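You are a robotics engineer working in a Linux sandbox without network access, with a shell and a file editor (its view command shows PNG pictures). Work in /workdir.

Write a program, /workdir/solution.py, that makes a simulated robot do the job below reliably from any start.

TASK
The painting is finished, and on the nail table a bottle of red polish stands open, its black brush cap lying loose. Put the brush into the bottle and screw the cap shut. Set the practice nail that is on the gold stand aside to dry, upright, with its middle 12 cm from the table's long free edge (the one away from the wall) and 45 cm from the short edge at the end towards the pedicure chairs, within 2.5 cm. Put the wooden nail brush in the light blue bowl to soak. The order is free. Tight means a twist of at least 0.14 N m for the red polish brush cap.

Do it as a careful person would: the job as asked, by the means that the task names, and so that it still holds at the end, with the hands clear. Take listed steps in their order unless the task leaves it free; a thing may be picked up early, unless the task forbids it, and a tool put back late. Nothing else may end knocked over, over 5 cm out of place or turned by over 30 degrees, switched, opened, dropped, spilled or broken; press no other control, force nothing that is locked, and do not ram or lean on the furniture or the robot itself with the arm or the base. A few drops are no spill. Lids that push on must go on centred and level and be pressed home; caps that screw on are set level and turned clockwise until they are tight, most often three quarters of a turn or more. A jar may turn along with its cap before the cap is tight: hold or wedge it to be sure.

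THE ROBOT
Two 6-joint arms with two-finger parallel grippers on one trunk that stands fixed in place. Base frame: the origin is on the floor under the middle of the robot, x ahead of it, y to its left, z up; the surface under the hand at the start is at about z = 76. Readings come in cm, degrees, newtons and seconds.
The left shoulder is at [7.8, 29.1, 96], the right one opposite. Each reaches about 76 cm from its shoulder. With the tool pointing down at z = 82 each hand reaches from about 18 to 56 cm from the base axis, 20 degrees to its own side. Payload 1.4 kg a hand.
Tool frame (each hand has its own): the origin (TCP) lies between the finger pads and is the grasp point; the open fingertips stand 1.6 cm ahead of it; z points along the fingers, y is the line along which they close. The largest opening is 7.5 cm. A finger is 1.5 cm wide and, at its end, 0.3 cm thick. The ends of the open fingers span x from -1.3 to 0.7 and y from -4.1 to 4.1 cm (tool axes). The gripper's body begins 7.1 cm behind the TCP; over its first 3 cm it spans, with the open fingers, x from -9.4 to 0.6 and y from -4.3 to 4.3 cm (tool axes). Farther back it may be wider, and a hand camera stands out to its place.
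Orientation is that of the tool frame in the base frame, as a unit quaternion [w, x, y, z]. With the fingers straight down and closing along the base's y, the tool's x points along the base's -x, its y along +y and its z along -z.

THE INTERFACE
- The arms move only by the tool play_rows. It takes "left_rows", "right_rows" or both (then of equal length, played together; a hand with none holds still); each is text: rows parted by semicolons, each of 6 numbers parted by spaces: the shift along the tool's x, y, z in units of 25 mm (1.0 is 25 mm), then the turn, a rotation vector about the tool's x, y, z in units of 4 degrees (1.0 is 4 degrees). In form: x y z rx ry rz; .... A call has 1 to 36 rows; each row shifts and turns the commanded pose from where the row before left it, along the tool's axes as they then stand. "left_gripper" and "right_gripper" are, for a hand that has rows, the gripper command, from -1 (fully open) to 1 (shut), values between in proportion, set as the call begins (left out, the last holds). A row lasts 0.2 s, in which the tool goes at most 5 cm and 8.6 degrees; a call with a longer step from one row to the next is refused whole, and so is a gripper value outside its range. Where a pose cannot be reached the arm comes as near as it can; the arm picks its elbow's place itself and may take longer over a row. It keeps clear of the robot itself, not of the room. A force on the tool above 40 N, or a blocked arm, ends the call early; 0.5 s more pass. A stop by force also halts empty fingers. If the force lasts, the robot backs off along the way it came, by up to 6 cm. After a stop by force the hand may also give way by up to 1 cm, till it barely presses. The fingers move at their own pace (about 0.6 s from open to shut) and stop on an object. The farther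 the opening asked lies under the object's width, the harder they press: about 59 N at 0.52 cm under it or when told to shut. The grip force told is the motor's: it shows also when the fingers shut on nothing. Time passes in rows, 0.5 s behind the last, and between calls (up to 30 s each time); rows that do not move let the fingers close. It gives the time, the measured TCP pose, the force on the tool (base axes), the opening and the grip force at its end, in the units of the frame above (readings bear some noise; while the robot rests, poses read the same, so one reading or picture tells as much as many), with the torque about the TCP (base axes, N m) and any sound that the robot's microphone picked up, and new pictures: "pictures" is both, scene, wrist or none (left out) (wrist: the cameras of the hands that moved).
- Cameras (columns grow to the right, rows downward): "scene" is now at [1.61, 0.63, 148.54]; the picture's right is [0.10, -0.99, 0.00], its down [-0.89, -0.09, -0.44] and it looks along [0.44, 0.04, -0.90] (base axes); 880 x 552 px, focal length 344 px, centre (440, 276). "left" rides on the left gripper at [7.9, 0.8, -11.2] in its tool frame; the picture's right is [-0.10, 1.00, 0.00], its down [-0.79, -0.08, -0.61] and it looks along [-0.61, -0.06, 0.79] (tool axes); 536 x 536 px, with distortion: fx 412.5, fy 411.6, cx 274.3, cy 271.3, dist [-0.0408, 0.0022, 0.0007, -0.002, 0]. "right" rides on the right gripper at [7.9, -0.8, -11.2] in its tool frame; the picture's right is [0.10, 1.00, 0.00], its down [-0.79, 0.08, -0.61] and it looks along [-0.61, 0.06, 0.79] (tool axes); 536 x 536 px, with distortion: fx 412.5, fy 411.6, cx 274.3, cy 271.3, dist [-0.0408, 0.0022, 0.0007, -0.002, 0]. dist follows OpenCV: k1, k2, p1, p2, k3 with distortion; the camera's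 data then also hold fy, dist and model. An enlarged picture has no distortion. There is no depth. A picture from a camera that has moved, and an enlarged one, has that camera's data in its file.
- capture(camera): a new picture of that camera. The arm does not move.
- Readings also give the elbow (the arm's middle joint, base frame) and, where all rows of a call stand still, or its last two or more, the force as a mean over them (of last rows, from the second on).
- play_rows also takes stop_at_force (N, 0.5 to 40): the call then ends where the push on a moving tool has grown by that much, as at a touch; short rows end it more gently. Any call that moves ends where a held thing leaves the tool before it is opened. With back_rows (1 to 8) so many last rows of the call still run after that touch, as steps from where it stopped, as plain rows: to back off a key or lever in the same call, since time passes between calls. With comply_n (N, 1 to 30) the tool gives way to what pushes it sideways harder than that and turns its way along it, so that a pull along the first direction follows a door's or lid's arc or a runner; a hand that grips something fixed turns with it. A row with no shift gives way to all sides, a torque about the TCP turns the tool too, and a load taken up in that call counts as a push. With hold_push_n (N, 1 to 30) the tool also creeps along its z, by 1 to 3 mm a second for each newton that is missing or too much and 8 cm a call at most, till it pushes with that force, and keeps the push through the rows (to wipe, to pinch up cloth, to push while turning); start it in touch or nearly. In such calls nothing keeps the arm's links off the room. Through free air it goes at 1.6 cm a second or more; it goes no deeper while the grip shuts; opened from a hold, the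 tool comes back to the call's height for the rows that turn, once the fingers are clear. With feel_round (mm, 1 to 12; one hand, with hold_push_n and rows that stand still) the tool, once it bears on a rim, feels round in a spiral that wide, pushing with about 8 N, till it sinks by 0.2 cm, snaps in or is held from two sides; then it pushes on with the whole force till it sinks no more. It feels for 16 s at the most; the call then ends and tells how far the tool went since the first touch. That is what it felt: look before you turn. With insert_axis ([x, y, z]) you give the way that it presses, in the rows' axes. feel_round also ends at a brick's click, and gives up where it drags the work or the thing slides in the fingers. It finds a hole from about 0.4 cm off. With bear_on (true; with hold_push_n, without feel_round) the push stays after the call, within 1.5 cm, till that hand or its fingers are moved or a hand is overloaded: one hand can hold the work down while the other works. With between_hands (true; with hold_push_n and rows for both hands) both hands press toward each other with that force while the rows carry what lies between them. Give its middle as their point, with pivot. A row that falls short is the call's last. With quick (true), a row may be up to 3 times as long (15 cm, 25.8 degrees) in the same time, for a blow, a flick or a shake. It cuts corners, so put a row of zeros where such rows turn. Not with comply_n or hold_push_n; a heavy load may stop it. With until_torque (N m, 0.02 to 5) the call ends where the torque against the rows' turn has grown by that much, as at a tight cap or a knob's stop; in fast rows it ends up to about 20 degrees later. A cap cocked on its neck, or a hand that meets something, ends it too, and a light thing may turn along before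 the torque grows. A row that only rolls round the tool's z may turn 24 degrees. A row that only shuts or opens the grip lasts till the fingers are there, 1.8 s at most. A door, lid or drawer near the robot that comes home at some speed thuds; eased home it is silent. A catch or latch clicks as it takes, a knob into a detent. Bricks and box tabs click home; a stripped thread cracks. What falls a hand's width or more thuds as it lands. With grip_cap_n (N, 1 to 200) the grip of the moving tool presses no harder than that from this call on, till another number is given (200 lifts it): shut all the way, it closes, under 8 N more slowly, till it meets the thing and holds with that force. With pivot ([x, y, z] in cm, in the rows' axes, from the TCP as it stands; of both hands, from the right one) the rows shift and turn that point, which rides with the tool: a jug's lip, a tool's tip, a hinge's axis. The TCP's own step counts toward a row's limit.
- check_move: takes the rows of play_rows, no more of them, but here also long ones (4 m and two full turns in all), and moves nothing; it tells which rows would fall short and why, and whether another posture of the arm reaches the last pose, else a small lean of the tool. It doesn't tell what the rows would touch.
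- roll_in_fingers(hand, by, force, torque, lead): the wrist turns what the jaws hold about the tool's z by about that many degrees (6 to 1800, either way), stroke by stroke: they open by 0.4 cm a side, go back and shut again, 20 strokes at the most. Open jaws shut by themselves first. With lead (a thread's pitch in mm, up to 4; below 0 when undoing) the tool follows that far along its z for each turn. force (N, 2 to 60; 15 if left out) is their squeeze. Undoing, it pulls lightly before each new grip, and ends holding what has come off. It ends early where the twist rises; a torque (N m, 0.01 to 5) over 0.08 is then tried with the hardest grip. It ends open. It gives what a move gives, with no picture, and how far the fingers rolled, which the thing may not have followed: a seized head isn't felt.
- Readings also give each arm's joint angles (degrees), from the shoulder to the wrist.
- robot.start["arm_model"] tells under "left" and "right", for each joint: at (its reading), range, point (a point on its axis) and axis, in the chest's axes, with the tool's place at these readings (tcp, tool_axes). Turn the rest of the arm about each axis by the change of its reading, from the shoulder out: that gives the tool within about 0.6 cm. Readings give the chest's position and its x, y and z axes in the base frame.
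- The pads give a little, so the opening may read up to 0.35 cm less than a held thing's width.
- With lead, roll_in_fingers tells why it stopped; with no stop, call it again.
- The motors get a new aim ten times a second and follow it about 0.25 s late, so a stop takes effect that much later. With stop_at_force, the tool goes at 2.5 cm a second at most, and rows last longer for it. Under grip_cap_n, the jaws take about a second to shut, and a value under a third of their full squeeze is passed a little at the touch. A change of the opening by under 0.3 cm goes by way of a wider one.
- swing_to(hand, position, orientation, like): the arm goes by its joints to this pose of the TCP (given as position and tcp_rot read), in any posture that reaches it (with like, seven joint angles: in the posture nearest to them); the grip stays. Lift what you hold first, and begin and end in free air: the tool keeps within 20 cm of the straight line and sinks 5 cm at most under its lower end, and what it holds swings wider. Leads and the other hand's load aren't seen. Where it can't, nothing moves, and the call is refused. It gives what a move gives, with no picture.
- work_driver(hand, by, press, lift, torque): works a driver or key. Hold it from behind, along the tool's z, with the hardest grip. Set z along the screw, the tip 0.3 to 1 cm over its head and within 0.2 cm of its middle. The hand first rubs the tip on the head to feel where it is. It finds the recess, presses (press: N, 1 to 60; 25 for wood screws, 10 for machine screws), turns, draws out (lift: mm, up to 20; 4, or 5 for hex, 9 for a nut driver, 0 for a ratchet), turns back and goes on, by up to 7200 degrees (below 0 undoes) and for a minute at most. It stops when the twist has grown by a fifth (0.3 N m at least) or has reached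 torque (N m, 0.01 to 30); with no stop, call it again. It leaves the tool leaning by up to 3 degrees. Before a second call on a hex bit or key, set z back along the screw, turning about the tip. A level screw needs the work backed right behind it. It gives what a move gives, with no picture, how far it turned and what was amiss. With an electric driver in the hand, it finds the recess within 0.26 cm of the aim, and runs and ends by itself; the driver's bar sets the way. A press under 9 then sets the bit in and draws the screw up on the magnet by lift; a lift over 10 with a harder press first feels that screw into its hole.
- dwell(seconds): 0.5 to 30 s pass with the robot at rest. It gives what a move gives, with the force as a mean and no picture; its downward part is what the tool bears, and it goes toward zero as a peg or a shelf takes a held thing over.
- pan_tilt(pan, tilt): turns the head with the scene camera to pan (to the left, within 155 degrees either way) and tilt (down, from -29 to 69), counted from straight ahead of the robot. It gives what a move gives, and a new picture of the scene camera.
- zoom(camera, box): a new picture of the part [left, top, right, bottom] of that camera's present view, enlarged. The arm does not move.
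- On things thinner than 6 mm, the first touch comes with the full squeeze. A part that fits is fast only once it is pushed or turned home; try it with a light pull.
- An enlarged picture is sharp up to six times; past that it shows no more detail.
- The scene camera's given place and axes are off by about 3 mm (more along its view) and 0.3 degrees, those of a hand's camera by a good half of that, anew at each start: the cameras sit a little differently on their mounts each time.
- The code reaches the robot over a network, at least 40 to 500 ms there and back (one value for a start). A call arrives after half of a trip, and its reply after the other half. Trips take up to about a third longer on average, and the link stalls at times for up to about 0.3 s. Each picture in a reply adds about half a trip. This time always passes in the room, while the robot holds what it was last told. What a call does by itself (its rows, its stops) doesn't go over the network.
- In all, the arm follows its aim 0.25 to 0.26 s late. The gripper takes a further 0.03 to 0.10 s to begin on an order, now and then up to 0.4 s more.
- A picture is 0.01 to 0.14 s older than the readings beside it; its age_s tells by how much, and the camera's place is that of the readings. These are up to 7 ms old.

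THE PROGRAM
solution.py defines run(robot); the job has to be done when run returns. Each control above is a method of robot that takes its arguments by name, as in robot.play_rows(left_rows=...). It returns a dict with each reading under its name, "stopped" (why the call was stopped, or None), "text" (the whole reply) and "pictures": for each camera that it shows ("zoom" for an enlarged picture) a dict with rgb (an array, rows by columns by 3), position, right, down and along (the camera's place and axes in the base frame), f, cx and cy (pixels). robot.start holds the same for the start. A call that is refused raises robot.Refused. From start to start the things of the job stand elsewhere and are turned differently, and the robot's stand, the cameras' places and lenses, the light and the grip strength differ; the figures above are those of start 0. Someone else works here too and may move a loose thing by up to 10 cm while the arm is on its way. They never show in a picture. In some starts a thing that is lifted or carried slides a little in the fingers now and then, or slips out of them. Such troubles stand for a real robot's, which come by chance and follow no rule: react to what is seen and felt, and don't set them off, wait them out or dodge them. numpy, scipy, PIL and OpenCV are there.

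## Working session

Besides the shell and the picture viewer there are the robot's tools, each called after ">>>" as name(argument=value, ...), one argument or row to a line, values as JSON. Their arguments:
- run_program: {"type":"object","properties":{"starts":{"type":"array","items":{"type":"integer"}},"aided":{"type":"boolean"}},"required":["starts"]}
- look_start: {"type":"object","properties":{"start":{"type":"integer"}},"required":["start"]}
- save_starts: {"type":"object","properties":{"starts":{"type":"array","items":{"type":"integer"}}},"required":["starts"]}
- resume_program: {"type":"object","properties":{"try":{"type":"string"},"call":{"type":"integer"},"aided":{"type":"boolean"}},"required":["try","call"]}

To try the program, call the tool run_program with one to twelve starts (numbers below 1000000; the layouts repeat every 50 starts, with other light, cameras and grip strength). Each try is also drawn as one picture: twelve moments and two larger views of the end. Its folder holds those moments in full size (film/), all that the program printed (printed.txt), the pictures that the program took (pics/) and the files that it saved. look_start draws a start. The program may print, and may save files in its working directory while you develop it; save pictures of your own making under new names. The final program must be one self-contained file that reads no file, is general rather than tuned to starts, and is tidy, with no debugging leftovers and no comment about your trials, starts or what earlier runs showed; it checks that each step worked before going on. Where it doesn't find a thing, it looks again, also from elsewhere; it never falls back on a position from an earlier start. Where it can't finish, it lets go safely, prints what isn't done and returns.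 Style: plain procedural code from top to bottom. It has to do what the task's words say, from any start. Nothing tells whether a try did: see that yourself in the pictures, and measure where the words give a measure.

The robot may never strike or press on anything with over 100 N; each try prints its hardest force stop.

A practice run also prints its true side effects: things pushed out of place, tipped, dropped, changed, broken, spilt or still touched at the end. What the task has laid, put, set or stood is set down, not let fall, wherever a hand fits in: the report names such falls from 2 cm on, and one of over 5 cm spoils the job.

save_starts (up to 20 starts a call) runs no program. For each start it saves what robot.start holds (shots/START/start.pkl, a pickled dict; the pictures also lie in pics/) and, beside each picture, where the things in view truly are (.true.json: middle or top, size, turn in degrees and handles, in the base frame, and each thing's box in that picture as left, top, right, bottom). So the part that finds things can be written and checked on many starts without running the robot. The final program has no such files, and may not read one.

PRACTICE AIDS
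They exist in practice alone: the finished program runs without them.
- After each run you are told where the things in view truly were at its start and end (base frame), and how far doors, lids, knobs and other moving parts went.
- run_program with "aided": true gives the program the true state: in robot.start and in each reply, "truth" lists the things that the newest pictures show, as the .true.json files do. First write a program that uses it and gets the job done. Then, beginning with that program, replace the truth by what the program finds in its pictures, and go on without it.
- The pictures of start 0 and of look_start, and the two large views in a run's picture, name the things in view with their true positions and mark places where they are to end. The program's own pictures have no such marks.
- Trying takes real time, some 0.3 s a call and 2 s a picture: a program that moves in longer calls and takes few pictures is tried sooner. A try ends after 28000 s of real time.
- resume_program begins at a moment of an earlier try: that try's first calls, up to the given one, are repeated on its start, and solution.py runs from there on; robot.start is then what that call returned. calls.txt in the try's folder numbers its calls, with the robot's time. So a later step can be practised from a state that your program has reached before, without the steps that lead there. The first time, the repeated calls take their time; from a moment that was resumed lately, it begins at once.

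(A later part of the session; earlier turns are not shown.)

```bash
cd /workdir && cat src/c_see.py src/d_map.py
```

```text
# ---------------------------------------------------------------- shapes and colours of the things

def rings(*profile):
    """Points of a solid of revolution about z, from (radius, height) pairs."""
    return np.vstack([radius * heading(np.arange(0.0, 360, 10)) + height * UP for radius, height in profile])


def rounded_block(length, width, *profile):
    """Points of a block with rounded corners, from (inset, height) pairs."""
    corner = rings(*[(1.25 - inset, height) for inset, height in profile])[::3]
    return np.vstack([corner + [a * (length / 2 - 1.25), b * (width / 2 - 1.25), 0] for a in (-1, 1) for b in (-1, 1)])


NECK_TOP, CAP_SEAT, STEM_LENGTH, CAP_SLANT = 4.85, 4.25, 3.1, 5.0
POLISH = rings((1.44, 2.4))
CAP_BODY = rings((1.1, 0), (1.1, 1.15), (0.86, 3.5), (0.72, 3.65))
CAP_STEM = rings((0.14, 0), (0.19, -2.5), (0.15, -STEM_LENGTH))
BOTTLE_BODY = rings((1.72, 0), (1.72, 3.2))
BOWL_WALL = rings((3.5, 0), (6.4, 2.0), (7.1, 5.6), (6.2, 5.6))
# A thing's convex parts: colour, points, and the share of the outline that usually shows.
# Its origin is under its middle; the cap's is in its opening.
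PARTS = {
    "bottle": [("red", POLISH, 0.55), ("dark", rings((0.76, NECK_TOP)), 0.7)],
    "capped bottle": [("black", CAP_BODY + CAP_SEAT * UP, 0.7), ("red", POLISH, 0.2)],
    "cap": [("black", CAP_BODY, 0.85), ("red", CAP_STEM, 0.7)],
    "stand": [("gold", rings((1.88, 0), (1.9, 0.45), (1.75, 0.6)), 0.6)],
    "brush": [("wood", rounded_block(9.5, 3.6, (0.2, 1.4), (0, 1.8), (0, 2.9), (0.45, 3.4)), 0.6)],
    "bowl": [("blue", rings((6.95, 5.5)), 0.7)],
    "pink bottle": [("pink", POLISH, 0.4)],
    "coral bottle": [("coral", POLISH, 0.4)],
}
# Convex solids that hold each thing whole, for keeping clear of it.
SOLIDS = {
    "bottle": [BOTTLE_BODY, rings((0.8, 3.2), (0.8, NECK_TOP))],
    "cap": [CAP_BODY, CAP_STEM],
    "stand": [rings((1.9, 0), (1.9, 0.6)), rings((1.2, 0.6), (1.2, 2.7))],
    "brush": [rounded_block(9.5, 3.6, (0, 0), (0, 3.4))],
    "bowl": [BOWL_WALL],
    **dict.fromkeys(["capped bottle", "pink bottle", "coral bottle"], [BOTTLE_BODY, rings((1.1, 3.2), (1.1, 7.8))]),
}


def resting_pose(name, x, y, yaw=0.0):
    """The pose of a thing at rest on the table; the cap lies with its brush towards yaw."""
    if name == "cap":
        return spun(pose_at([x, y, TABLE_Z + 1.19], turn([0, -90 - CAP_SLANT, 0])), yaw)
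    return pose_at([x, y, TABLE_Z], turn(yaw * UP))


def log_colours(picture):
    """Red and blue against green, and brightness, as logarithms."""
    level = np.log(cv2.GaussianBlur(picture["rgb"].astype(np.float32), (0, 0), 0.8) + 8)
    return np.stack([level[..., 0] - level[..., 1], level[..., 2] - level[..., 1], level.max(2)], -1)


def common_tint(colours, start=None):
    """The colour that most of the brighter ones among these share, or the like one nearest to start."""
    colours = colours[colours[:, 2] >= np.percentile(colours[:, 2], 95) - 0.5]
    if start is None:
        counts, reds, blues = np.histogram2d(colours[:, 0], colours[:, 1], 50, [[-0.4, 0.6], [-0.7, 0.3]])
        i, j = np.unravel_index(ndimage.uniform_filter(counts, 3).argmax(), counts.shape)
        start = [reds[i] + 0.01, blues[j] + 0.01]
    tint = np.r_[start[:2], np.median(colours[:, 2])]
    for _ in range(2):
        near = np.linalg.norm(colours[:, :2] - tint[:2], axis=1) < 0.04
        if near.sum() > 30:
            tint = np.median(colours[near], 0)
    return tint


def tinted(world, camera, picture):
    """The picture with its colours told against the table top's, which takes out light and colour cast."""
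    colours = log_colours(picture)
    if camera not in world["tints"]:
        rows, columns = np.indices(colours.shape[:2])[:, ::6, ::6].reshape(2, -1)
        ground = on_table(picture, np.c_[columns, rows])
        near = np.hypot(*ground[:, :2].T) < 80 if world["table"] is None else table_margin(world, ground) > 0
        world["tints"][camera] = common_tint(colours[rows[near], columns[near]])
    colours -= common_tint(colours[::4, ::4].reshape(-1, 3), world["tints"][camera])
    clipped = (picture["rgb"][..., 0] > 248) & (picture["rgb"][..., 2] < 240)
    colours[clipped, 0] = np.maximum(colours[clipped, 0], 0)
    return {**picture, "colours": colours}


def paint(picture, colour):
    """How surely each pixel has this colour: above zero inside, below zero outside."""
    if colour not in picture:
        red, blue, light = np.moveaxis(picture["colours"], 2, 0)
        tests = {
            "table": lambda: [0.045 - abs(red), 0.05 - abs(blue + 0.01), (light + 0.65) / 3],
            "towel": lambda: [red - 0.01, 0.14 - red, -0.04 - blue, (light + 0.65) / 3],
            "red": lambda: [red - 0.33, 2 * (blue - 0.04 * red), 2 * (0.46 * red - blue)],
            "pink": lambda: [red - 0.25, 2 * (blue - 0.48 * red)],
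            "coral": lambda: [red - 0.36, 2 * (0.02 * red - blue), 2 * (blue + 0.4 * red)],
            "gold": lambda: [-0.24 - blue, -2 * red - blue, 4 * (red - 0.06)],
            "wood": lambda: [2 * (red - 0.09), -0.6 * red - blue, blue + 1.9 * red, 0.36 - red],
            "blue": lambda: [2 * (-0.08 - red), red + 0.32, blue - 0.02, 0.3 - blue, (light + 0.7) / 3],
            "dark": lambda: [0.55 - np.exp(light), 0.5 - red],
            "black": lambda: [0.5 - np.exp(light), 0.3 - abs(red), blue + 0.2],
        }
        picture[colour] = np.min(tests[colour](), 0).astype(np.float32)
    return picture[colour]


def sample(image, pixels):
    return cv2.remap(image, pixels.astype(np.float32), None, cv2.INTER_LINEAR, borderMode=cv2.BORDER_REPLICATE)


def outline_edges(picture, colour, points, reach):
    """Probe round a convex part's outline for the edge of its colour, within reach cm.

    Gives the probes as blends of the points, their outward directions in cm per pixel,
    the pixels of the edge, and at which probes it was found."""
    pixels = project(picture, points)
    hull = cv2.convexHull(pixels.astype(np.float32), returnPoints=False)[:, 0]
    sides = pixels[np.roll(hull, -1)] - pixels[hull]
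    run = np.r_[0, np.cumsum(np.linalg.norm(sides, axis=1))]
    index, share = np.divmod(np.interp((np.arange(64) + 0.5) / 64 * run[-1], run, np.arange(len(run))), 1)
    index = index.astype(int) % len(hull)
    blends = np.zeros((64, len(points)))
    blends[np.arange(64), hull[index]] = 1 - share
    blends[np.arange(64), np.roll(hull, -1)[index]] += share
    outward = unit(sides[index][:, ::-1] * [1, -1] + 1e-9)
    scale = picture["f"] / max((points.mean(0) - picture["position"]) @ picture["along"], 1.0)
    steps = np.linspace(-1, 1, 41) * max(reach * scale, 2.5)
    probes = blends @ pixels
    values = sample(paint(picture, colour), probes[:, None] + steps[:, None] * outward[:, None])
    crossing = (values[:, :-1] > 0) & (values[:, 1:] <= 0)
    at = steps[:-1] + (steps[1] - steps[0]) * values[:, :-1] / np.maximum(values[:, :-1] - values[:, 1:], 1e-6)
    at = np.where(crossing, at, 1e4)
    nearest = at[np.arange(64), abs(at).argmin(1)]
    return blends, outward / scale, probes + nearest[:, None] * outward, crossing.any(1) & in_frame(picture, probes)


def fit_outline(pictures, parts, pose_of, start, leeway, reaches=(1.0, 0.6, 0.3, 0.2, 0.15)):
    """Adjust the numbers of a pose until the parts' outlines lie on the pictures' colour edges.

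    Gives the numbers, and for each picture and part the share of its outline that was found."""
    start = np.array(start, float)
    numbers = start.copy()
    for reach in reaches:
        probes = [(picture, points, outline_edges(picture, colour, placed(points, pose_of(numbers)), reach))
                  for picture in pictures for colour, points, _ in parts]

        def misses(trial):
            pose = pose_of(trial)
            return [((project(picture, blends[found] @ placed(points, pose)) - edge[found]) * outward[found]).sum(1)
                    for picture, points, (blends, outward, edge, found) in probes]

        miss = np.concatenate(misses(numbers))
        slopes = np.stack([(np.concatenate(misses(numbers + 0.02 * step)) - miss) / 0.02
                           for step in np.eye(len(numbers))], 1)
        prior = np.diag((0.15 / np.array(leeway, float)) ** 2)
        change = np.zeros(len(numbers))
        for _ in range(5):
            weighted = slopes.T / (1 + ((miss + slopes @ change) / (0.25 * reach)) ** 2)
            change = np.linalg.solve(weighted @ slopes + prior, prior @ (start - numbers) - weighted @ miss)
        numbers = numbers + change
    shares = [(abs(miss) < 0.8 * reaches[-1]).sum() / 64 for miss in misses(numbers)]
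    return numbers, np.reshape(shares, (len(pictures), len(parts)))


def silhouette(picture, solids, grow=0.0):
    mask = np.zeros(picture["rgb"].shape[:2], np.uint8)
    for points in solids:
        depths = (points - picture["position"]) @ picture["along"]
        if depths.min() > 1:
            hull = cv2.convexHull(np.round(project(picture, points)).astype(np.int32))
            cv2.fillConvexPoly(mask, hull, 1)
            cv2.polylines(mask, [hull], True, 1, 1 + int(2 * grow * picture["f"] / depths.mean()))
    return mask > 0


def fit_resting(picture, name, place):
    """Fit a thing that rests near a place (x, y, yaw); gives the place and how well it fits, about 1 at best."""
    parts = PARTS[name]
    size = 2.0 if name == "bowl" else 1.3 if name == "brush" else 1.0
    place, shares = fit_outline([picture], parts, lambda numbers: resting_pose(name, *numbers), place, [3, 3, 40],
                                size * np.array([1.5, 1.0, 0.6, 0.3, 0.2, 0.15]))
    inside = silhouette(picture, [placed(parts[0][1], resting_pose(name, *place))])
    filled = (paint(picture, parts[0][0])[inside] > 0).mean() if inside.any() else 0.0
    return place, (shares[0] / [part[2] for part in parts]).min() * min(1.0, filled / 0.4)


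def blobs(picture, colour, height, least, most):
    """Patches of a colour whose areas lie between these bounds, each as points at this height."""
    count, labels, stats, _ = cv2.connectedComponentsWithStats((paint(picture, colour) > 0).astype(np.uint8))
    found = []
    for label in 1 + np.flatnonzero(stats[1:, 4] > 12):
        left, top, width, rows, area = stats[label]
        pixels = np.argwhere(labels[top:top + rows, left:left + width] == label)[::1 + area // 400, ::-1]
        points = on_table(picture, pixels + [left, top], height)
        if least < area * ((points.mean(0) - picture["position"]) @ picture["along"] / picture["f"]) ** 2 < most:
            found.append(points)
    return found


def first_guesses(picture, name):
    if name == "cap":
        stems = [stem.mean(0) for stem in blobs(picture, "red", 1.3, 0.25, 14)]
        bodies = [body.mean(0) for body in blobs(picture, "black", 1.1, 3, 22)]
        return [[*(body + 1.75 * unit(stem - body))[:2], bearing(stem - body)]
                for body in bodies for stem in stems if 2 < np.linalg.norm(stem - body) < 7]
    height, least, most = {"stand": (0.4, 1.5, 16), "brush": (2.6, 10, 55), "bowl": (5.5, 25, 260),
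                           "capped bottle": (6.1, 3, 14)}.get(name, (1.8, 2.5, 16))
    guesses = []
    for points in blobs(picture, PARTS[name][0][0], height, least, most):
        along = np.linalg.eigh(np.cov(points[:, :2].T))[1][:, 1]
        guesses.append([*points.mean(0)[:2], bearing(along) if name == "brush" else 0.0])
    return guesses


def find_thing(world, pictures, name):
    """The place (x, y, yaw) where a thing fits best in these pictures and how well, or None and 0."""
    fits = [fit_resting(picture, name, guess) for picture in pictures for guess in first_guesses(picture, name)
            if table_margin(world, np.array(guess)) > -1 and np.hypot(*guess[:2]) < 90]
    return max(fits, key=lambda fit: fit[1], default=(None, 0.0))


# ---------------------------------------------------------------- the table

def table_margin(world, points):
    """How far inside the table's edges points lie."""
    table = world["table"]
    local = (points[..., :2] - table["corner"]) @ table["axes"]
    return np.minimum(local, table["size"] - local).min(-1)


def fit_table(pictures):
    """The table top as a corner, two axes and a size.

    The corner joins the free long edge and the short edge towards the pedicure chairs, which is the
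    left one for someone who faces the wall. The axes run from it to the wall and along the free edge."""
    corner, shape, scale = np.array([-50.0, -160.0]), (600, 960), 3
    top = np.zeros(shape, bool)
    for picture in pictures:
        pixels = project(picture, grid_points(corner, shape, scale))
        top |= in_frame(picture, pixels) & (sample(paint(picture, "table"), pixels) > 0)
    labels, count = ndimage.label(ndimage.binary_opening(top, iterations=2))
    if not count:
        return None
    top = labels == 1 + np.bincount(labels.ravel())[1:].argmax()
    points = corner + np.argwhere(top & ~ndimage.binary_erosion(top)) / scale
    box = cv2.boxPoints(cv2.minAreaRect(points.astype(np.float32)))
    inward = unit(min(box[1] - box[0], box[2] - box[1], key=np.linalg.norm))
    inward = inward * np.sign(inward @ box.mean(0))
    for band in (4.0, 1.5, 1.0):
        depth = points @ inward
        edge = points[depth < np.percentile(depth, 1) + band]
        across = np.linalg.eigh(np.cov(edge.T))[1][:, 0]
        inward = across * np.sign(across @ inward)
    axes = np.array([inward, [inward[1], -inward[0]]]).T
    local = points @ axes
    eye = pictures[0]["position"]
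    front = np.median(edge @ inward)
    front += (front - eye[:2] @ inward) * TOP_THICKNESS / (eye[2] - TABLE_Z)  # the edge's face shows below it
    start = np.array([front, np.sort(local[:, 1])[15]])
    return {"corner": axes @ start, "axes": axes, "size": local.max(0) - start}


# ---------------------------------------------------------------- what is in the way

CELL, MAP_CORNER, MAP_SHAPE, MAP_LEVELS = 0.5, np.array([-40.0, -115.0]), (270, 460), 36
PLATE, PLATE_HEIGHT = np.array([[-8, -41], [-8, 41], [16, 41], [16, -41]]), 13.5  # the arms stand on it
# A finger's cross-sections in the tool frame: z, its least x, and its thickness.
FINGER = np.array([(-7.1, -9.6, 2.8), (-5.7, -9.6, 2.6), (-4, -5.2, 2.3), (-2, -3.5, 1.5), (0, -2, 0.75), (1.6, -0.7, 0.3)])


def cell_of(points):
    return np.clip(np.round((points[..., :2] - MAP_CORNER) / CELL), 0, np.array(MAP_SHAPE) - 1).astype(np.int32)


def solids_of(name, place):
    return [placed(points, resting_pose(name, *place)) for points in SOLIDS[name]]


def clutter_heights(world, views):
    """How high anything but the known things may stand on each cell, judged by what it hides of the table."""
    ground = grid_points(MAP_CORNER, MAP_SHAPE, 1 / CELL)
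    masks = []
    for view in views:
        hidden = (paint(view, "table") < 0) & (paint(view, "towel") < 0)
        for name, place in world["things"].items():
            hidden &= ~silhouette(view, solids_of(name, place), 0.7)
        masks.append(ndimage.binary_opening(ndimage.binary_closing(hidden), iterations=2).astype(np.float32))
    heights, blocked = np.zeros(MAP_SHAPE), table_margin(world, ground) > 1.5
    for level in range(28):
        for view, mask in zip(views, masks):
            blocked &= sample(mask, project(view, ground + level * CELL * UP)) > 0.5
        heights += CELL * blocked
    labels, count = ndimage.label(heights > 0)
    index = np.arange(count + 1)
    areas = ndimage.sum(heights > 0, labels, index) * CELL ** 2
    eye = views[0]["position"]
    steepness = (eye[2] - TABLE_Z) / np.maximum(np.linalg.norm(ground[..., :2] - eye[:2], axis=2), 1)
    tallest = np.clip(ndimage.maximum(heights, labels, index)[labels] - 2.5 * steepness, 2.8, 11)
    return np.clip(heights + 1, 2.8, tallest) * (areas[labels] > 3)


def footprint(points):
    mask = np.zeros(MAP_SHAPE, np.uint8)
    return cv2.fillConvexPoly(mask, cv2.convexHull(np.ascontiguousarray(cell_of(points)[:, ::-1])), 1) > 0


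def free_space(world, *leave_out):
    """For each level and cell, how far it is to the nearest thing but those named."""
    heights = np.maximum(world["clutter"], PLATE_HEIGHT * footprint(PLATE))
    for name in world["things"].keys() - leave_out:
        place = world["things"][name]
        for points in solids_of(name, place):
            hollow = footprint(rings((5.6, 0)) + place) & (name == "bowl")
            heights = np.maximum(heights, (points[:, 2].max() - TABLE_Z) * (footprint(points) & ~hollow))
    aside = CELL * np.array([cv2.distanceTransform((heights <= level * CELL).astype(np.uint8), cv2.DIST_L2, 5)
                             for level in range(MAP_LEVELS)]).clip(0, 40)
    space = aside.copy()
    for above in range(1, 8):
        space[above:] = np.minimum(space[above:], np.hypot(aside[:-above], above * CELL))
    return space - CELL / 2


def clearance(space, points):
    """The least distance of each set of points from the things on the table."""
    cells = cell_of(points)
    levels = np.clip(np.round((points[..., 2] - TABLE_Z) / CELL), 0, MAP_LEVELS - 1).astype(int)
    return space[levels, cells[..., 0], cells[..., 1]].min(-1)


def box_points(x, y, z, step=1.5):
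    spans = [np.linspace(a, b, int(np.ceil(abs(b - a) / step)) + 1) for a, b in (x, y, z)]
    points = np.stack(np.meshgrid(*spans), -1).reshape(-1, 3)
    return points[((points == points.min(0)) | (points == points.max(0))).any(1)]


def hand_points(hand, width):
    """Points on the fingers, the gripper's body, its camera and the wrist, in the tool frame."""
    camera = 0.85 * SIDE[hand]
    parts = [box_points((-9.6, 0.6), (-4.5, 4.5), (-10.1, -7.1), 2.3),
             box_points((7.3, 10.1), (camera - 1.4, camera + 1.4), (-13.7, -10.9)),
             box_points((1, 6), (camera, camera), (-12.4, -12.4)),
             rings((3.3, -13), (5, -16), (5, -20))[::3] - [CRANK, 0, 0]]
    for z in (-7.1, -5.7, -4, -2.6, -1.3, 0, 0.8, 1.6):
        least, thick = np.interp(z, FINGER[:, 0], FINGER[:, 1]), np.interp(z, FINGER[:, 0], FINGER[:, 2])
        parts += [box_points((least, 0.7), (side * width / 2, side * (width / 2 + thick)), (z, z)) for side in (1, -1)]
    return np.vstack(parts)
```

```bash
cd /workdir && cat src/e_plan.py src/f_survey.py
```

```text
# ---------------------------------------------------------------- choosing grasps and ways

TURNS = np.arange(0.0, 360, 15)
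# How each thing is taken: the point that the fingers aim at, their opening, the bounds of its width,
# the squeeze in newtons, and in how many of the turns it is the same to them.
HOLDS = {
    "cap": dict(point=[0, 0, 1.5], opening=4.5, widths=(1.6, 2.5), squeeze=25, alike=1),
    "stand": dict(point=[0, 0, 1.0], opening=5.6, widths=(3.1, 4.1), squeeze=20, alike=len(TURNS)),
    "brush": dict(point=[0, 0, 2.3], opening=6.2, widths=(2.8, 5.2), squeeze=25, alike=2),
}
TOUCH = 0.2  # how far the tool is sent beyond what it is to touch
CAP_LEAN = -33  # with this lean the cap can be brought upright without the camera meeting the table


def grasps_of(name):
    """Poses of the tool in a thing's own frame, and the yaw, lean and roll of each."""
    yaws = {"cap": [0, 180], "stand": [0], "brush": [0, -15, 15, -30, 30]}[name]
    rolls = [0, -12, 12, -24, 24] if name == "brush" else [0]
    leans = [CAP_LEAN] * (name == "cap") + [-15, 0, 15, 28, 40, 48]
    angles = np.array([(yaw, lean, roll) for yaw in yaws for lean in leans for roll in rolls], float)
    axes, hold, rest = tool_axes(*angles.T), HOLDS[name], resting_pose(name, 0, 0)
    point = placed(np.array([hold["point"]]), rest)[0]
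    depth = -(axes[:, 2] @ hand_points("left", hold["opening"]).T).min(1)
    back = np.maximum(TABLE_Z + depth - point[2], 0) / axes[:, 2, 2]
    return np.linalg.inv(rest) @ pose_at(point + back[:, None] * axes[..., 2], axes), angles


def pose_costs(world, hand, poses, width, space):
    """How awkward each pose of the tool is, by what it leaves the joints and how near other things come."""
    flat = poses.reshape(-1, 4, 4)
    costs = np.full(len(flat), np.inf)
    hopeful = np.flatnonzero(inverse(hand, flat)[1] > -8)
    points = hand_points(hand, width)
    for first in range(0, len(hopeful), 1000):
        some = hopeful[first:first + 1000]
        spare = joints_for(world, hand, flat[some])[1]
        clear = clearance(space, placed(points, flat[some]))
        costs[some] = np.where((spare > 3) & (clear > 0.4), 25 / spare.clip(3, 30) + 3 / clear.clip(0.4, 4), np.inf)
    return costs.reshape(poses.shape[:-2])


def free_spots(world, space, start, end):
    """Bare places on the table with room round them, those with the least detour first."""
    ground = grid_points(MAP_CORNER, MAP_SHAPE, 1 / CELL)
    room = np.minimum(space[0], CELL * ndimage.distance_transform_edt(world["bare"]) + 1)
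    spots = ground[::10, ::10][((room > 7.5) & (table_margin(world, ground) > 9))[::10, ::10]]
    detours = distance(spots, start) + distance(spots, end)
    order = np.argsort(detours)[:20]
    if not len(order):
        raise RuntimeError("no free place is seen on the table")
    return spots[order], detours[order]


def plan_carry(world, name, targets, into=None):
    """The hand, its pose at the grasp, where the thing is to go, and whether that is one of the targets.

    Otherwise it is a stop from which the other hand or another grasp gets it there more easily."""
    grasps, angles = grasps_of(name)
    hold, (x, y, yaw) = HOLDS[name], world["things"][name]
    space = free_space(world, name)

    def costs(poses, chosen, room=space):
        """By hand, pose of the thing and grasp."""
        table = np.full((2, *poses.shape[:-2], len(grasps)), np.inf)
        for row, hand, some in zip(table, SIDE, np.broadcast_to(chosen, (2, len(grasps)))):
            row[..., some] = pose_costs(world, hand, poses[..., None, :, :] @ grasps[some], hold["opening"], room)
        return table

    dislike = (wrap(2 * angles[:, 0]) / 30) ** 2 + (angles[:, 1] / 50) ** 2 + (angles[:, 2] / 10) ** 2
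    turns = TURNS.reshape(hold["alike"], -1).T
    sources = spun(resting_pose(name, x, y, yaw), turns[0])
    take = costs(sources, True) + dislike
    taken = np.sort(take.min(1), 1)[:, :12].max(1, keepdims=True).clip(0, 1e3) >= take.min(1)
    last = angles[:, :2] @ [1, 0] == 180 if name == "cap" else taken | (dislike < 1)
    if name == "cap":
        last &= angles[:, 1] == CAP_LEAN
    put = costs(targets, last, free_space(world, name, into))
    direct = take.min(1) + put.min(1)
    if direct.min() > 9:
        spots, detours = free_spots(world, space, origin(sources[0]), origin(targets[0]))
        stops = np.array([spun(resting_pose(name, *spot[:2]), alike) for spot in spots for alike in turns])
        rest = costs(stops, taken | last)
        onward = (rest.min(2) + dislike + put.min(1)[:, None]).min((0, 2)).clip(0, 50)
        total = take.min(1)[:, None] + rest.min(2) + (onward + 0.03 * detours.repeat(len(turns)))[:, None]
        note("plan", name, direct.min(), total.min(), take.min((1, 2)), put.min((1, 2)))  # DEBUG
        if total.min() < direct.min():
            side, stop, grasp = np.unravel_index(total.argmin(), total.shape)
            source, target = sources[take[side, :, grasp].argmin()], stops[stop, rest[side, stop, :, grasp].argmin()]
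            note(" relay", list(SIDE)[side], angles[grasp], origin(target), onward[stop])  # DEBUG
            return list(SIDE)[side], source, grasps[grasp], target, False
    if np.isinf(direct.min()):
        raise RuntimeError("neither hand can get at the " + name)
    side, grasp = np.unravel_index(direct.argmin(), direct.shape)
    source, target = sources[take[side, :, grasp].argmin()], targets[put[side, :, grasp].argmin()]
    note(" direct", name, list(SIDE)[side], angles[grasp], direct.min())  # DEBUG
    return list(SIDE)[side], source, grasps[grasp], target, True


def lifted_way(way, points, space, floor):
    """The way raised until the points clear everything and keep above floor, and its highest underside."""
    cloud = placed(points, way)
    under = cloud[..., 2].min(1)
    heights = np.maximum(under, TABLE_Z + floor) + np.arange(0, 18, CELL)[:, None]
    clear = np.array([clearance(space, cloud + (height - under)[:, None, None] * UP) for height in heights])
    growth = 0.25 * np.arange(len(way))
    margin = np.minimum(np.minimum(clear[0, 0] + growth, clear[0, -1] + growth[::-1]) - 0.3, 2.0)
    height = ndimage.maximum_filter1d(np.where(clear >= margin, heights, heights[-1]).min(0), 3)
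    height = np.minimum(np.maximum.accumulate(height), np.maximum.accumulate(height[::-1])[::-1])
    return raised(way, height - under), height.max()


def travel(world, hand, goal, floor):
    """Rise, and cross to above the goal, with the hand and its load at least floor over the table.

    A load is taken round what stands between rather than high over it."""
    start, load = true_pose(world, hand), world[hand]["load"]
    first, last = read_joints(world, hand), joints_for(world, hand, goal)[0]
    count = int(max(abs(last - first).max() / 7, distance(origin(start), origin(goal)) / (2 if load else 3.5))) + 2
    joints = np.linspace(first, last, count)
    way = nudged(forward(hand, joints)[0], pose_error(world, hand, joints))
    way[:, 2, 3] = np.linspace(start[2, 3], goal[2, 3], count)
    points = hand_points(hand, opening(world, hand))
    if load:
        corners = np.vstack(SOLIDS[load["name"]])
        points = np.vstack([points, placed(box_points(*zip(corners.min(0), corners.max(0))), load["pose"])])
    inward = np.sin(np.linspace(0, np.pi, count))[:, None] * heading(bearing(shoulder(hand) - origin(way)))
    space = free_space(world)
    ways = [(*lifted_way(shifted(way, bow * inward), points, space, floor), bow) for bow in ((0, 4, 8, 12) if load else (0,))]
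    way = min(ways, key=lambda found: found[1] + 0.15 * found[2])[0]
    note("  travel", hand, [(round(w[1] - TABLE_Z, 1).item(), w[2]) for w in ways], level=1 if load else 2)  # DEBUG
    drive(world, hand, joints_for(world, hand, np.concatenate([line(start, way[0], 1.5 if load else 2.5), way]))[0])


# ---------------------------------------------------------------- looking round

HIGH = 12.0  # an empty hand crosses the table at this height
FOUND = 0.5  # the least fit at which a thing counts as seen


def arm_solids(world):
    """Boxes round the upper arms and forearms."""
    cube = box_points(*[(-4.5, 4.5)] * 3, 9)
    points = [forward(hand, read_joints(world, hand))[1] for hand in SIDE]
    return [np.vstack([arm[link] + cube, arm[link + 1] + cube]) for arm in points for link in (1, 2)]


def hold_out(world, hand, azimuth, reach, height, lean=5, yaw=0):
    """Bring the hand to a place in free air, told from its shoulder."""
    pose = pose_at(shoulder(hand) * [1, 1, 0] + reach * heading(azimuth) + (TABLE_Z + height) * UP,
                   tool_axes(azimuth + yaw, lean))
    if np.linalg.norm(origin(pose) - origin(true_pose(world, hand))) > 4:
        travel(world, hand, pose, HIGH + 2)


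def park(world):
    """Turn both arms out to the sides, along the table's edge."""
    facing = 0 if world["table"] is None else bearing(world["table"]["axes"][:, 0])
    for hand, side in SIDE.items():
        hold_out(world, hand, np.clip(facing + 90 * side, -135, 135), 25, 26)


def turn_head(world, pan):
    reply = world["robot"].pan_tilt(pan=float(pan), tilt=55)
    return tinted(world, "scene", reply["pictures"]["scene"])


def scene_look(world):
    return tinted(world, "scene", world["robot"].capture(camera="scene")["pictures"]["scene"])


def work_area(world):
    """Points of the table within about an arm's length."""
    ground = grid_points(MAP_CORNER, MAP_SHAPE, 1 / CELL)[::4, ::4]
    near = np.minimum(*[distance(ground, shoulder(hand)) for hand in SIDE]) < 76
    return ground[near & (np.hypot(ground[..., 0], ground[..., 1]) < 82) & (table_margin(world, ground) > 0)]


def find_table(world):
    """Measure the table, and leave the head turned to where the work is."""
    facing = 0.0
    for _ in range(2):
        park(world)
        world["table"] = fit_table([turn_head(world, facing + pan) for pan in (0, -45, 45)])
        if world["table"] is None:
            raise RuntimeError("the table is not seen")
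        facing = bearing(world["table"]["axes"][:, 0])
        if abs(facing) < 15:
            break
    turn_head(world, bearing(work_area(world).mean(0)))


def scene_tiles(world, view):
    """Enlarged pictures that together cover the work area."""
    size = np.array(view["rgb"].shape[1::-1])
    tile = size * min(view["f"] / 1100, 1)
    area = work_area(world)
    pixels = project(view, area[abs((area - area.mean(0))[:, :2] @ world["table"]["axes"][:, 1]) < 50])
    low, high = pixels.min(0).clip(0, size - tile), (pixels.max(0) - tile).clip(0, size - tile)
    lefts, tops = [np.linspace(a, b, int(np.ceil(abs(b - a) / (0.85 * c))) + 1) for a, b, c in zip(low, high, tile)]
    for left in lefts:
        for top in tops:
            box = [int(left), int(top), int(left + tile[0]), int(top + tile[1])]
            yield tinted(world, "scene", world["robot"].zoom(camera="scene", box=box)["pictures"]["zoom"])


def note_things(world, pictures, view=None):
    """Add what these pictures show of the things not yet found; the scene view serves for a closer look."""
    things = world["things"]
    for name in [name for name in PARTS if name not in things]:
        place, fit = find_thing(world, pictures, name)
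        if fit > FOUND / 2 and view is not None and name in ("bottle", "capped bottle", "cap"):
            close = enlarge(world, "scene", view, [*place[:2], TABLE_Z + 3], 6)
            place, fit = fit_resting(tinted(world, "scene", close), name, place)
        if fit > FOUND:
            things[name] = place
        world.setdefault("fits", {})[name] = fit  # DEBUG


def look_over(world):
    """Search the work area with the scene camera for things, and for spots to steer the hands by."""
    view = scene_look(world)
    tiles = list(scene_tiles(world, view))
    for spot in np.vstack([find_spots(tile, 130) for tile in tiles]):
        if not (distance(world["spots"], spot) < 0.4).any():
            world["spots"] = np.vstack([world["spots"], spot])
    note_things(world, tiles, view)
    return view


def look_from_hand(world, hand):
    """Pictures of the work area from several poses of a hand, which also teach the arm's faults."""
    side = SIDE[hand]
    middle = bearing(work_area(world).mean(0) - shoulder(hand))
    pictures = []
    for swing, reach, lean, yaw in ((15, 28, 5, 0), (0, 34, -10, -70), (-10, 44, 30, 0), (15, 38, 0, 60)):
        hold_out(world, hand, middle + side * swing, reach, 17, lean, side * yaw)
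        pictures.append(tinted(world, hand, hand_look(world, hand)))
    park(world)
    return pictures


def all_found(world):
    things = world["things"].keys()
    return {"stand", "brush", "bowl"} <= things and ("capped bottle" in things or {"bottle", "cap"} <= things)


def draw_map(world, views):
    world["clutter"] = clutter_heights(world, views)
    ground = grid_points(MAP_CORNER, MAP_SHAPE, 1 / CELL)
    bare = np.any([sample(paint(view, "table"), project(view, ground)) > 0 for view in views], 0)
    world["bare"] = ndimage.binary_closing(ndimage.binary_opening(bare), iterations=6)


def survey(world):
    """Find the things anew: with the arms to the sides, then ahead, then with the hands' cameras."""
    park(world)
    world["things"] = {}
    views = [look_over(world)]
    if not all_found(world):
        for hand in SIDE:
            hold_out(world, hand, 0, 44, 30, 30)
        views.append(look_over(world))
        park(world)
    for hand in SIDE:
        if not all_found(world):
            note_things(world, look_from_hand(world, hand))
    draw_map(world, views)
    note("survey", *[x for n, p in world["things"].items() for x in ("|", n, p.round(1), world["fits"][n])])  # DEBUG


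def check_places(world, picture):
    """Object if the picture shows bare table where a thing should stand."""
    bare = (paint(picture, "table") > 0) & ~silhouette(picture, arm_solids(world))
    for name, place in world["things"].items():
        points = placed(PARTS[name][0][1], resting_pose(name, *place))
        depth = (points.mean(0) - picture["position"]) @ picture["along"]
        patch = cv2.distanceTransform((bare & silhouette(picture, [points])).astype(np.uint8), cv2.DIST_L2, 3).max()
        note("   bare", name, patch * depth / picture["f"], level=1 if patch * depth / picture["f"] > 0.35 else 3)  # DEBUG
        if patch * depth / picture["f"] > 0.65:
            raise RuntimeError("the %s is no longer where it was" % name)


def watch(world, hand):
    """Check the scene, and give the picture of the hand's camera."""
    check_places(world, scene_look(world))
    return tinted(world, hand, hand_look(world, hand))


def find_again(world, picture, name):
    """How far a hand's picture shows a thing from where it is thought to be."""
    place, fit = fit_resting(picture, name, world["things"][name])
    shift = (place - world["things"][name]) * [1, 1, 0]
    note("  again", name, place - world["things"][name], fit, picture["spots"])  # DEBUG
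    if fit < FOUND / 2 or np.linalg.norm(shift) > 1.5:
        raise RuntimeError("the %s is not where it was seen" % name)
    return shift
```

```bash
cd /workdir && cat src/g_work.py; cat dev/e6.py dev/load.py
```

```text
# ---------------------------------------------------------------- taking and setting down

LOW = 2.0  # a load is carried at this height where nothing is in its way


def pick_up(world, hand, name, source, grasp):
    hold, pose = HOLDS[name], source @ grasp
    travel(world, hand, pose, HIGH)
    set_fingers(world, hand, hold["opening"])
    watch(world, hand)
    move(world, hand, raised(pose, 4.5))
    shift = find_again(world, watch(world, hand), name)
    if np.linalg.norm(shift) > 0.5:
        pose, world["things"][name] = shifted(pose, shift), world["things"][name] + shift
        move(world, hand, raised(pose, 4.5))
    settle(world, hand, raised(pose, 1.2), 0.25)
    find_again(world, tinted(world, hand, hand_look(world, hand)), name)
    if np.linalg.norm(move(world, hand, raised(pose, -TOUCH), 0.5, touching=True)) > 0.9:
        raise RuntimeError("the fingers do not get down round the " + name)
    del world["things"][name]
    width = set_fingers(world, hand, 0, hold["squeeze"])
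    note(" grip", name, width, origin(true_pose(world, hand)) - origin(pose))  # DEBUG
    if not hold["widths"][0] < width < hold["widths"][1]:
        set_fingers(world, hand, hold["opening"])
        raise RuntimeError("the fingers have not got hold of the " + name)
    world[hand]["load"] = {"name": name, "pose": np.linalg.inv(grasp)}


def check_load(world, hand):
    name = world[hand]["load"]["name"]
    if opening(world, hand) < 0.6:
        raise RuntimeError("the %s has slipped out of the fingers" % name)


def tool_for(world, hand, target):
    """The pose of the tool that gives its load the target pose."""
    return target @ np.linalg.inv(world[hand]["load"]["pose"])


def release(world, hand):
    name = world[hand]["load"]["name"]
    world[hand]["load"] = None
    set_fingers(world, hand, HOLDS[name]["opening"])
    move(world, hand, raised(true_pose(world, hand), 5), 1.0)


def set_down(world, hand, target, floor=LOW, beyond=TOUCH):
    pose = tool_for(world, hand, target)
    travel(world, hand, pose, floor)
    check_load(world, hand)
    watch(world, hand)
    settle(world, hand, raised(pose, 1.5), 0.3)
    miss = move(world, hand, raised(pose, -beyond), 0.4, touching=True)
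    note(" down", miss)  # DEBUG
    release(world, hand)


def carry(world, name, targets, into=None):
    """Take a thing a stage on its way; gives hand and target if it is now held for the last one."""
    hand, source, grasp, target, final = plan_carry(world, name, targets, into)
    pick_up(world, hand, name, source, grasp)
    if final:
        return hand, target
    set_down(world, hand, target)
    return None, None


def let_go(world):
    """After a setback, set down whatever a hand still holds, on a place that is seen to be free."""
    for hand in SIDE:
        load = world[hand]["load"]
        if load and opening(world, hand) < 0.6:
            world[hand]["load"] = None
        elif load:
            travel(world, hand, true_pose(world, hand), 8)
            before, world["things"] = world["things"], {}
            view = look_over(world)
            world["things"].pop(load["name"], None)
            clutter = world["clutter"]
            draw_map(world, [view])
            here = origin(true_pose(world, hand))
            spots, detours = free_spots(world, free_space(world), here, here)
            world["things"], world["clutter"] = {**before, **world["things"]}, clutter
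            stops = np.array([spun(resting_pose(load["name"], *spot[:2]), TURNS) for spot in spots])
            costs = pose_costs(world, hand, tool_for(world, hand, stops), 6, free_space(world)) + 0.03 * detours[:, None]
            if np.isinf(costs.min()):
                raise RuntimeError("no free place for the %s is within reach" % load["name"])
            set_down(world, hand, stops.reshape(-1, 4, 4)[costs.argmin()], 8)


# ---------------------------------------------------------------- the polish

PRESS = 35.0  # newtons on the cap, so that the table holds the bottle against the twist
TIGHT = 0.14  # N m


def measure_cap(world, hand):
    """Find how the cap lies in the fingers."""
    tool, held = true_pose(world, hand), world[hand]["load"]["pose"]
    read, error = read_pose(world, hand), pose_error(world, hand, read_joints(world, hand))
    wide = displaced(world["robot"].capture(camera=hand)["pictures"][hand], read, error)
    picture = tinted(world, hand, displaced(enlarge(world, hand, wide, origin(tool @ held), 1.8), read, error))

    def pose_of(numbers):
        return tool @ nudged(np.eye(4), numbers) @ held

    numbers, shares = fit_outline([picture], PARTS["cap"], pose_of, np.zeros(6), [0.3, 0.1, 0.2, 1, 8, 1],
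                                  (1.0, 0.6, 0.3, 0.2, 0.12, 0.08, 0.06))
    note(" in hand", numbers, shares[0], "tilt", np.degrees(np.arccos(pose_of(numbers)[2, 2])), truth_of(world, hand, "cap"))  # DEBUG
    keep("cap%d" % world["reply"]["time_s"], (picture, tool, held, truth_of(world, hand, "cap")))  # DEBUG
    world[hand]["load"]["pose"] = nudged(np.eye(4), numbers) @ held


def seat_cap(world, hand, pose):
    """With the brush in the bottle, dab the cap's rim on the neck here and there until it slides over it."""
    offsets = grid_points([-0.5, -0.5], (41, 41), 40).reshape(-1, 3) * [1, 1, 0]
    chance = np.exp(-(offsets ** 2).sum(1) / (2 * 0.2 ** 2))
    rim, bias = NECK_TOP - CAP_SEAT, np.zeros(3)

    def go(offset, height):
        move(world, hand, shifted(pose, offset - bias + height * UP), 0.2, touching=True)
        return origin(true_pose(world, hand)) - origin(pose)

    for _ in range(30):
        offset = offsets[ndimage.uniform_filter(chance.reshape(41, 41), 7).argmax()]
        go(offset, rim + 0.7)
        above = go(offset, rim + 0.2)
        error = above - offset - (rim + 0.2) * UP
        bias[2] += np.clip(error[2], -0.15, 0.15)
        height = go(offset, rim - 0.35)[2]
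        if height < rim - 0.15:
            height = go(offset, rim - 0.7)[2]
        note("  dab", offset[:2], above, height, truth_of(world, hand, "cap", "bottle"))  # DEBUG
        if height < rim - 0.35:
            return
        rim, bias = height, bias + 0.5 * error * [1, 1, 0]
        chance *= 1 - 0.9 * np.exp(-(distance(offsets, above) / 0.11) ** 4)


def put_cap_on(world, hand, seat):
    """Lower the brush through the neck until the cap sits on it."""
    travel(world, hand, true_pose(world, hand), 3)
    check_load(world, hand)
    measure_cap(world, hand)
    entry = NECK_TOP - CAP_SEAT + STEM_LENGTH
    pose = tool_for(world, hand, seat)
    travel(world, hand, raised(pose, entry + 1.5), NECK_TOP + 1.5)
    check_load(world, hand)
    watch(world, hand)
    settle(world, hand, raised(pose, entry + 0.6))
    p = watch(world, hand)
    keep("hover%d" % world["reply"]["time_s"], (p, true_pose(world, hand), world[hand]["load"]["pose"], seat, truth_of(world, hand, "cap", "bottle")))  # DEBUG
    settle(world, hand, raised(pose, entry + 0.3), 0.1)
    note(" hover", p["spots"], truth_of(world, hand, "cap", "bottle"))  # DEBUG
    miss = move(world, hand, raised(pose, entry - 0.8), 0.25, touching=True)
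    note("  lower", miss, truth_of(world, hand, "cap", "bottle"))  # DEBUG
    if miss[2] > 0.45:
        move(world, hand, raised(pose, entry + 1.5), 0.4)
        raise RuntimeError("the brush does not go into the neck")
    seat_cap(world, hand, pose)
    release(world, hand)


def pressing(hand, joints, force):
    """The aims at which joints that stand at these angles push the tool down with this force."""
    pose, points, hinges = forward(hand, joints)
    levers = np.cross(hinges, origin(pose)[..., None, :] - points)[..., 2] / 100
    return joints - np.asarray(force)[..., None] * levers / JOINT_SPRING


def cap_grip(place, yaws, lean):
    axes = tool_axes(yaws, lean)
    return pose_at([*place[:2], TABLE_Z + 6.2] - 0.8 * axes[..., 2], axes)


def plan_strokes(world):
    """The hand, lean, first yaw and sweep with which the cap is best turned."""
    place, space = world["things"]["capped bottle"], free_space(world, "capped bottle")
    plans = []
    for hand in SIDE:
        yaws = bearing(place - shoulder(hand)) + np.arange(90, -91, -15)
        for lean in (0, 10, 20, 30, 40, 50):
            poses = cap_grip(place, yaws, lean)
            aims = pressing(hand, joints_for(world, hand, poses)[0], PRESS)
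            costs = pose_costs(world, hand, poses, 4.5, space)
            costs[((aims < JOINT_LOW + 3) | (aims > JOINT_HIGH - 3)).any(1)] = np.inf
            plans += [(costs[i:i + steps + 1].max() + (lean / 20) ** 2 + 20 / steps, hand, lean, yaws[i], 15 * steps)
                      for steps in (2, 4, 6, 8) for i in range(len(yaws) - steps)]
    note("strokes", *min(plans))  # DEBUG
    if np.isinf(min(plans)[0]):
        raise RuntimeError("neither hand can turn the cap where it stands")
    return min(plans)[1:]


def stroke(world, hand, sweep):
    """Grip the cap, press the bottle onto the table and turn; gives the twist after every 30 degrees."""
    start, twists = true_pose(world, hand), []
    try:
        if not 1.4 < set_fingers(world, hand, 0) < 2.5:
            raise RuntimeError("the fingers have not got hold of the cap")
        drive(world, hand, pressing(hand, read_joints(world, hand), np.linspace(3, PRESS, 8)), touching=True)
        state(world, hand, "press", start)  # DEBUG
        for _ in range(sweep // 30):
            path = joints_for(world, hand, spun(true_pose(world, hand), np.linspace(-5, -31, 6)))[0]
            drive(world, hand, pressing(hand, path, PRESS), touching=True)
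            joints = read_joints(world, hand)
            torques = JOINT_SPRING * (pressing(hand, path[-1], PRESS) - pressing(hand, joints, PRESS))
            twists.append(torques @ (path[-1] - path[-2]) / 5.2)
            state(world, hand, "  %.2f" % twists[-1], start)  # DEBUG
    finally:
        drive(world, hand, np.linspace(world[hand]["aim"], read_joints(world, hand), 8), touching=True)
        set_fingers(world, hand, 4.5)
    return np.array(twists)


def screw_cap(world):
    hand, lean, yaw, sweep = plan_strokes(world)
    things = world["things"]
    pose = cap_grip(things["capped bottle"], yaw, lean)
    travel(world, hand, pose, HIGH)
    set_fingers(world, hand, 4.5)
    find_again(world, watch(world, hand), "capped bottle")
    settle(world, hand, raised(pose, 3.5), 0.4)
    free = None
    for turned in range(sweep, 560 + sweep, sweep):
        move(world, hand, pose)
        things["capped bottle"] += find_again(world, tinted(world, hand, hand_look(world, hand)), "capped bottle")
        pose = cap_grip(things["capped bottle"], yaw, lean)
        settle(world, hand, pose, 0.1)
        twists = stroke(world, hand, sweep)
        free = twists if free is None else np.minimum(free, twists)
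        if turned > 480:
            break
        drive(world, hand, joints_for(world, hand, cap_grip(things["capped bottle"], yaw + np.arange(-sweep, 1, 7.5), lean))[0])
    world["tight"] = True


def polish_shut(world):
    return world["tight"] and "capped bottle" in world["things"]


def shut_polish(world):
    if "capped bottle" in world["things"]:
        screw_cap(world)
        return
    need(world, "bottle", "cap")
    world["tight"] = False
    seats = spun(raised(resting_pose("bottle", *world["things"]["bottle"]), CAP_SEAT), TURNS)
    hand, seat = carry(world, "cap", seats, "bottle")
    if hand:
        put_cap_on(world, hand, seat)


# ---------------------------------------------------------------- the nail brush and the practice nail

def need(world, *names):
    for name in names:
        if name not in world["things"]:
            raise RuntimeError("the %s is not found" % name)


def brush_soaks(world):
    things = world["things"]
    return {"brush", "bowl"} <= things.keys() and distance(things["brush"], things["bowl"]) < 3.5


def soak_brush(world):
    need(world, "brush", "bowl")
    hand, target = carry(world, "brush", spun(raised(resting_pose("bowl", *world["things"]["bowl"]), 1.2), TURNS))
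    if hand:
        set_down(world, hand, target, 7.5, 0.6)


def drying_place(world):
    return world["table"]["corner"] + world["table"]["axes"] @ [12, 45]


def nail_dries(world):
    return "stand" in world["things"] and distance(world["things"]["stand"], drying_place(world)) < 1


def dry_nail(world):
    need(world, "stand")
    hand, target = carry(world, "stand", spun(resting_pose("stand", *drying_place(world)), TURNS))
    if hand:
        set_down(world, hand, target)


def run(robot):
    world=pickle.load(open('/workdir/runs/021_start28/w.pkl','rb')); world['robot']=robot; hand='right'
    seat_cap(world,hand,world['pose']); release(world,hand)
    place=world['things']['capped bottle']=world['things'].pop('bottle')
    az=bearing(place-shoulder(hand))
    for lean in (0,20,30,40):
        pose=cap_grip(place,az+30,lean)
        travel(world,hand,pose,9); watch(world,hand); settle(world,hand,pose,.1)
        start=true_pose(world,hand); set_fingers(world,hand,0); q=read_joints(world,hand)
        try:
            for N in (10,18,24,28,32,35,38):
                drive(world,hand,pressing(hand,q,np.linspace(N-3,N,3)),touching=True)
                state(world,hand,'%d %d'%(lean,N),start); note('      ',world[hand]['aim']-read_joints(world,hand),np.linalg.norm(origin(forward(hand,world[hand]['aim'])[0])-origin(read_pose(world,hand))))
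        except RuntimeError as e: state(world,hand,'after',start)
        drive(world, hand, np.linspace(world[hand]["aim"], q, 8), touching=True)
        set_fingers(world,hand,4.5)
import glob
for _f_ in ['src/a_head.py','src/dbg.py']+sorted(glob.glob('src/[b-z]_*.py')): exec(compile(open(_f_).read(),_f_,'exec'))
np.set_printoptions(linewidth=200,suppress=True,precision=2)
def note(*a,level=1):
    if level<=LEVEL: print(*[_f(x) for x in a])
```

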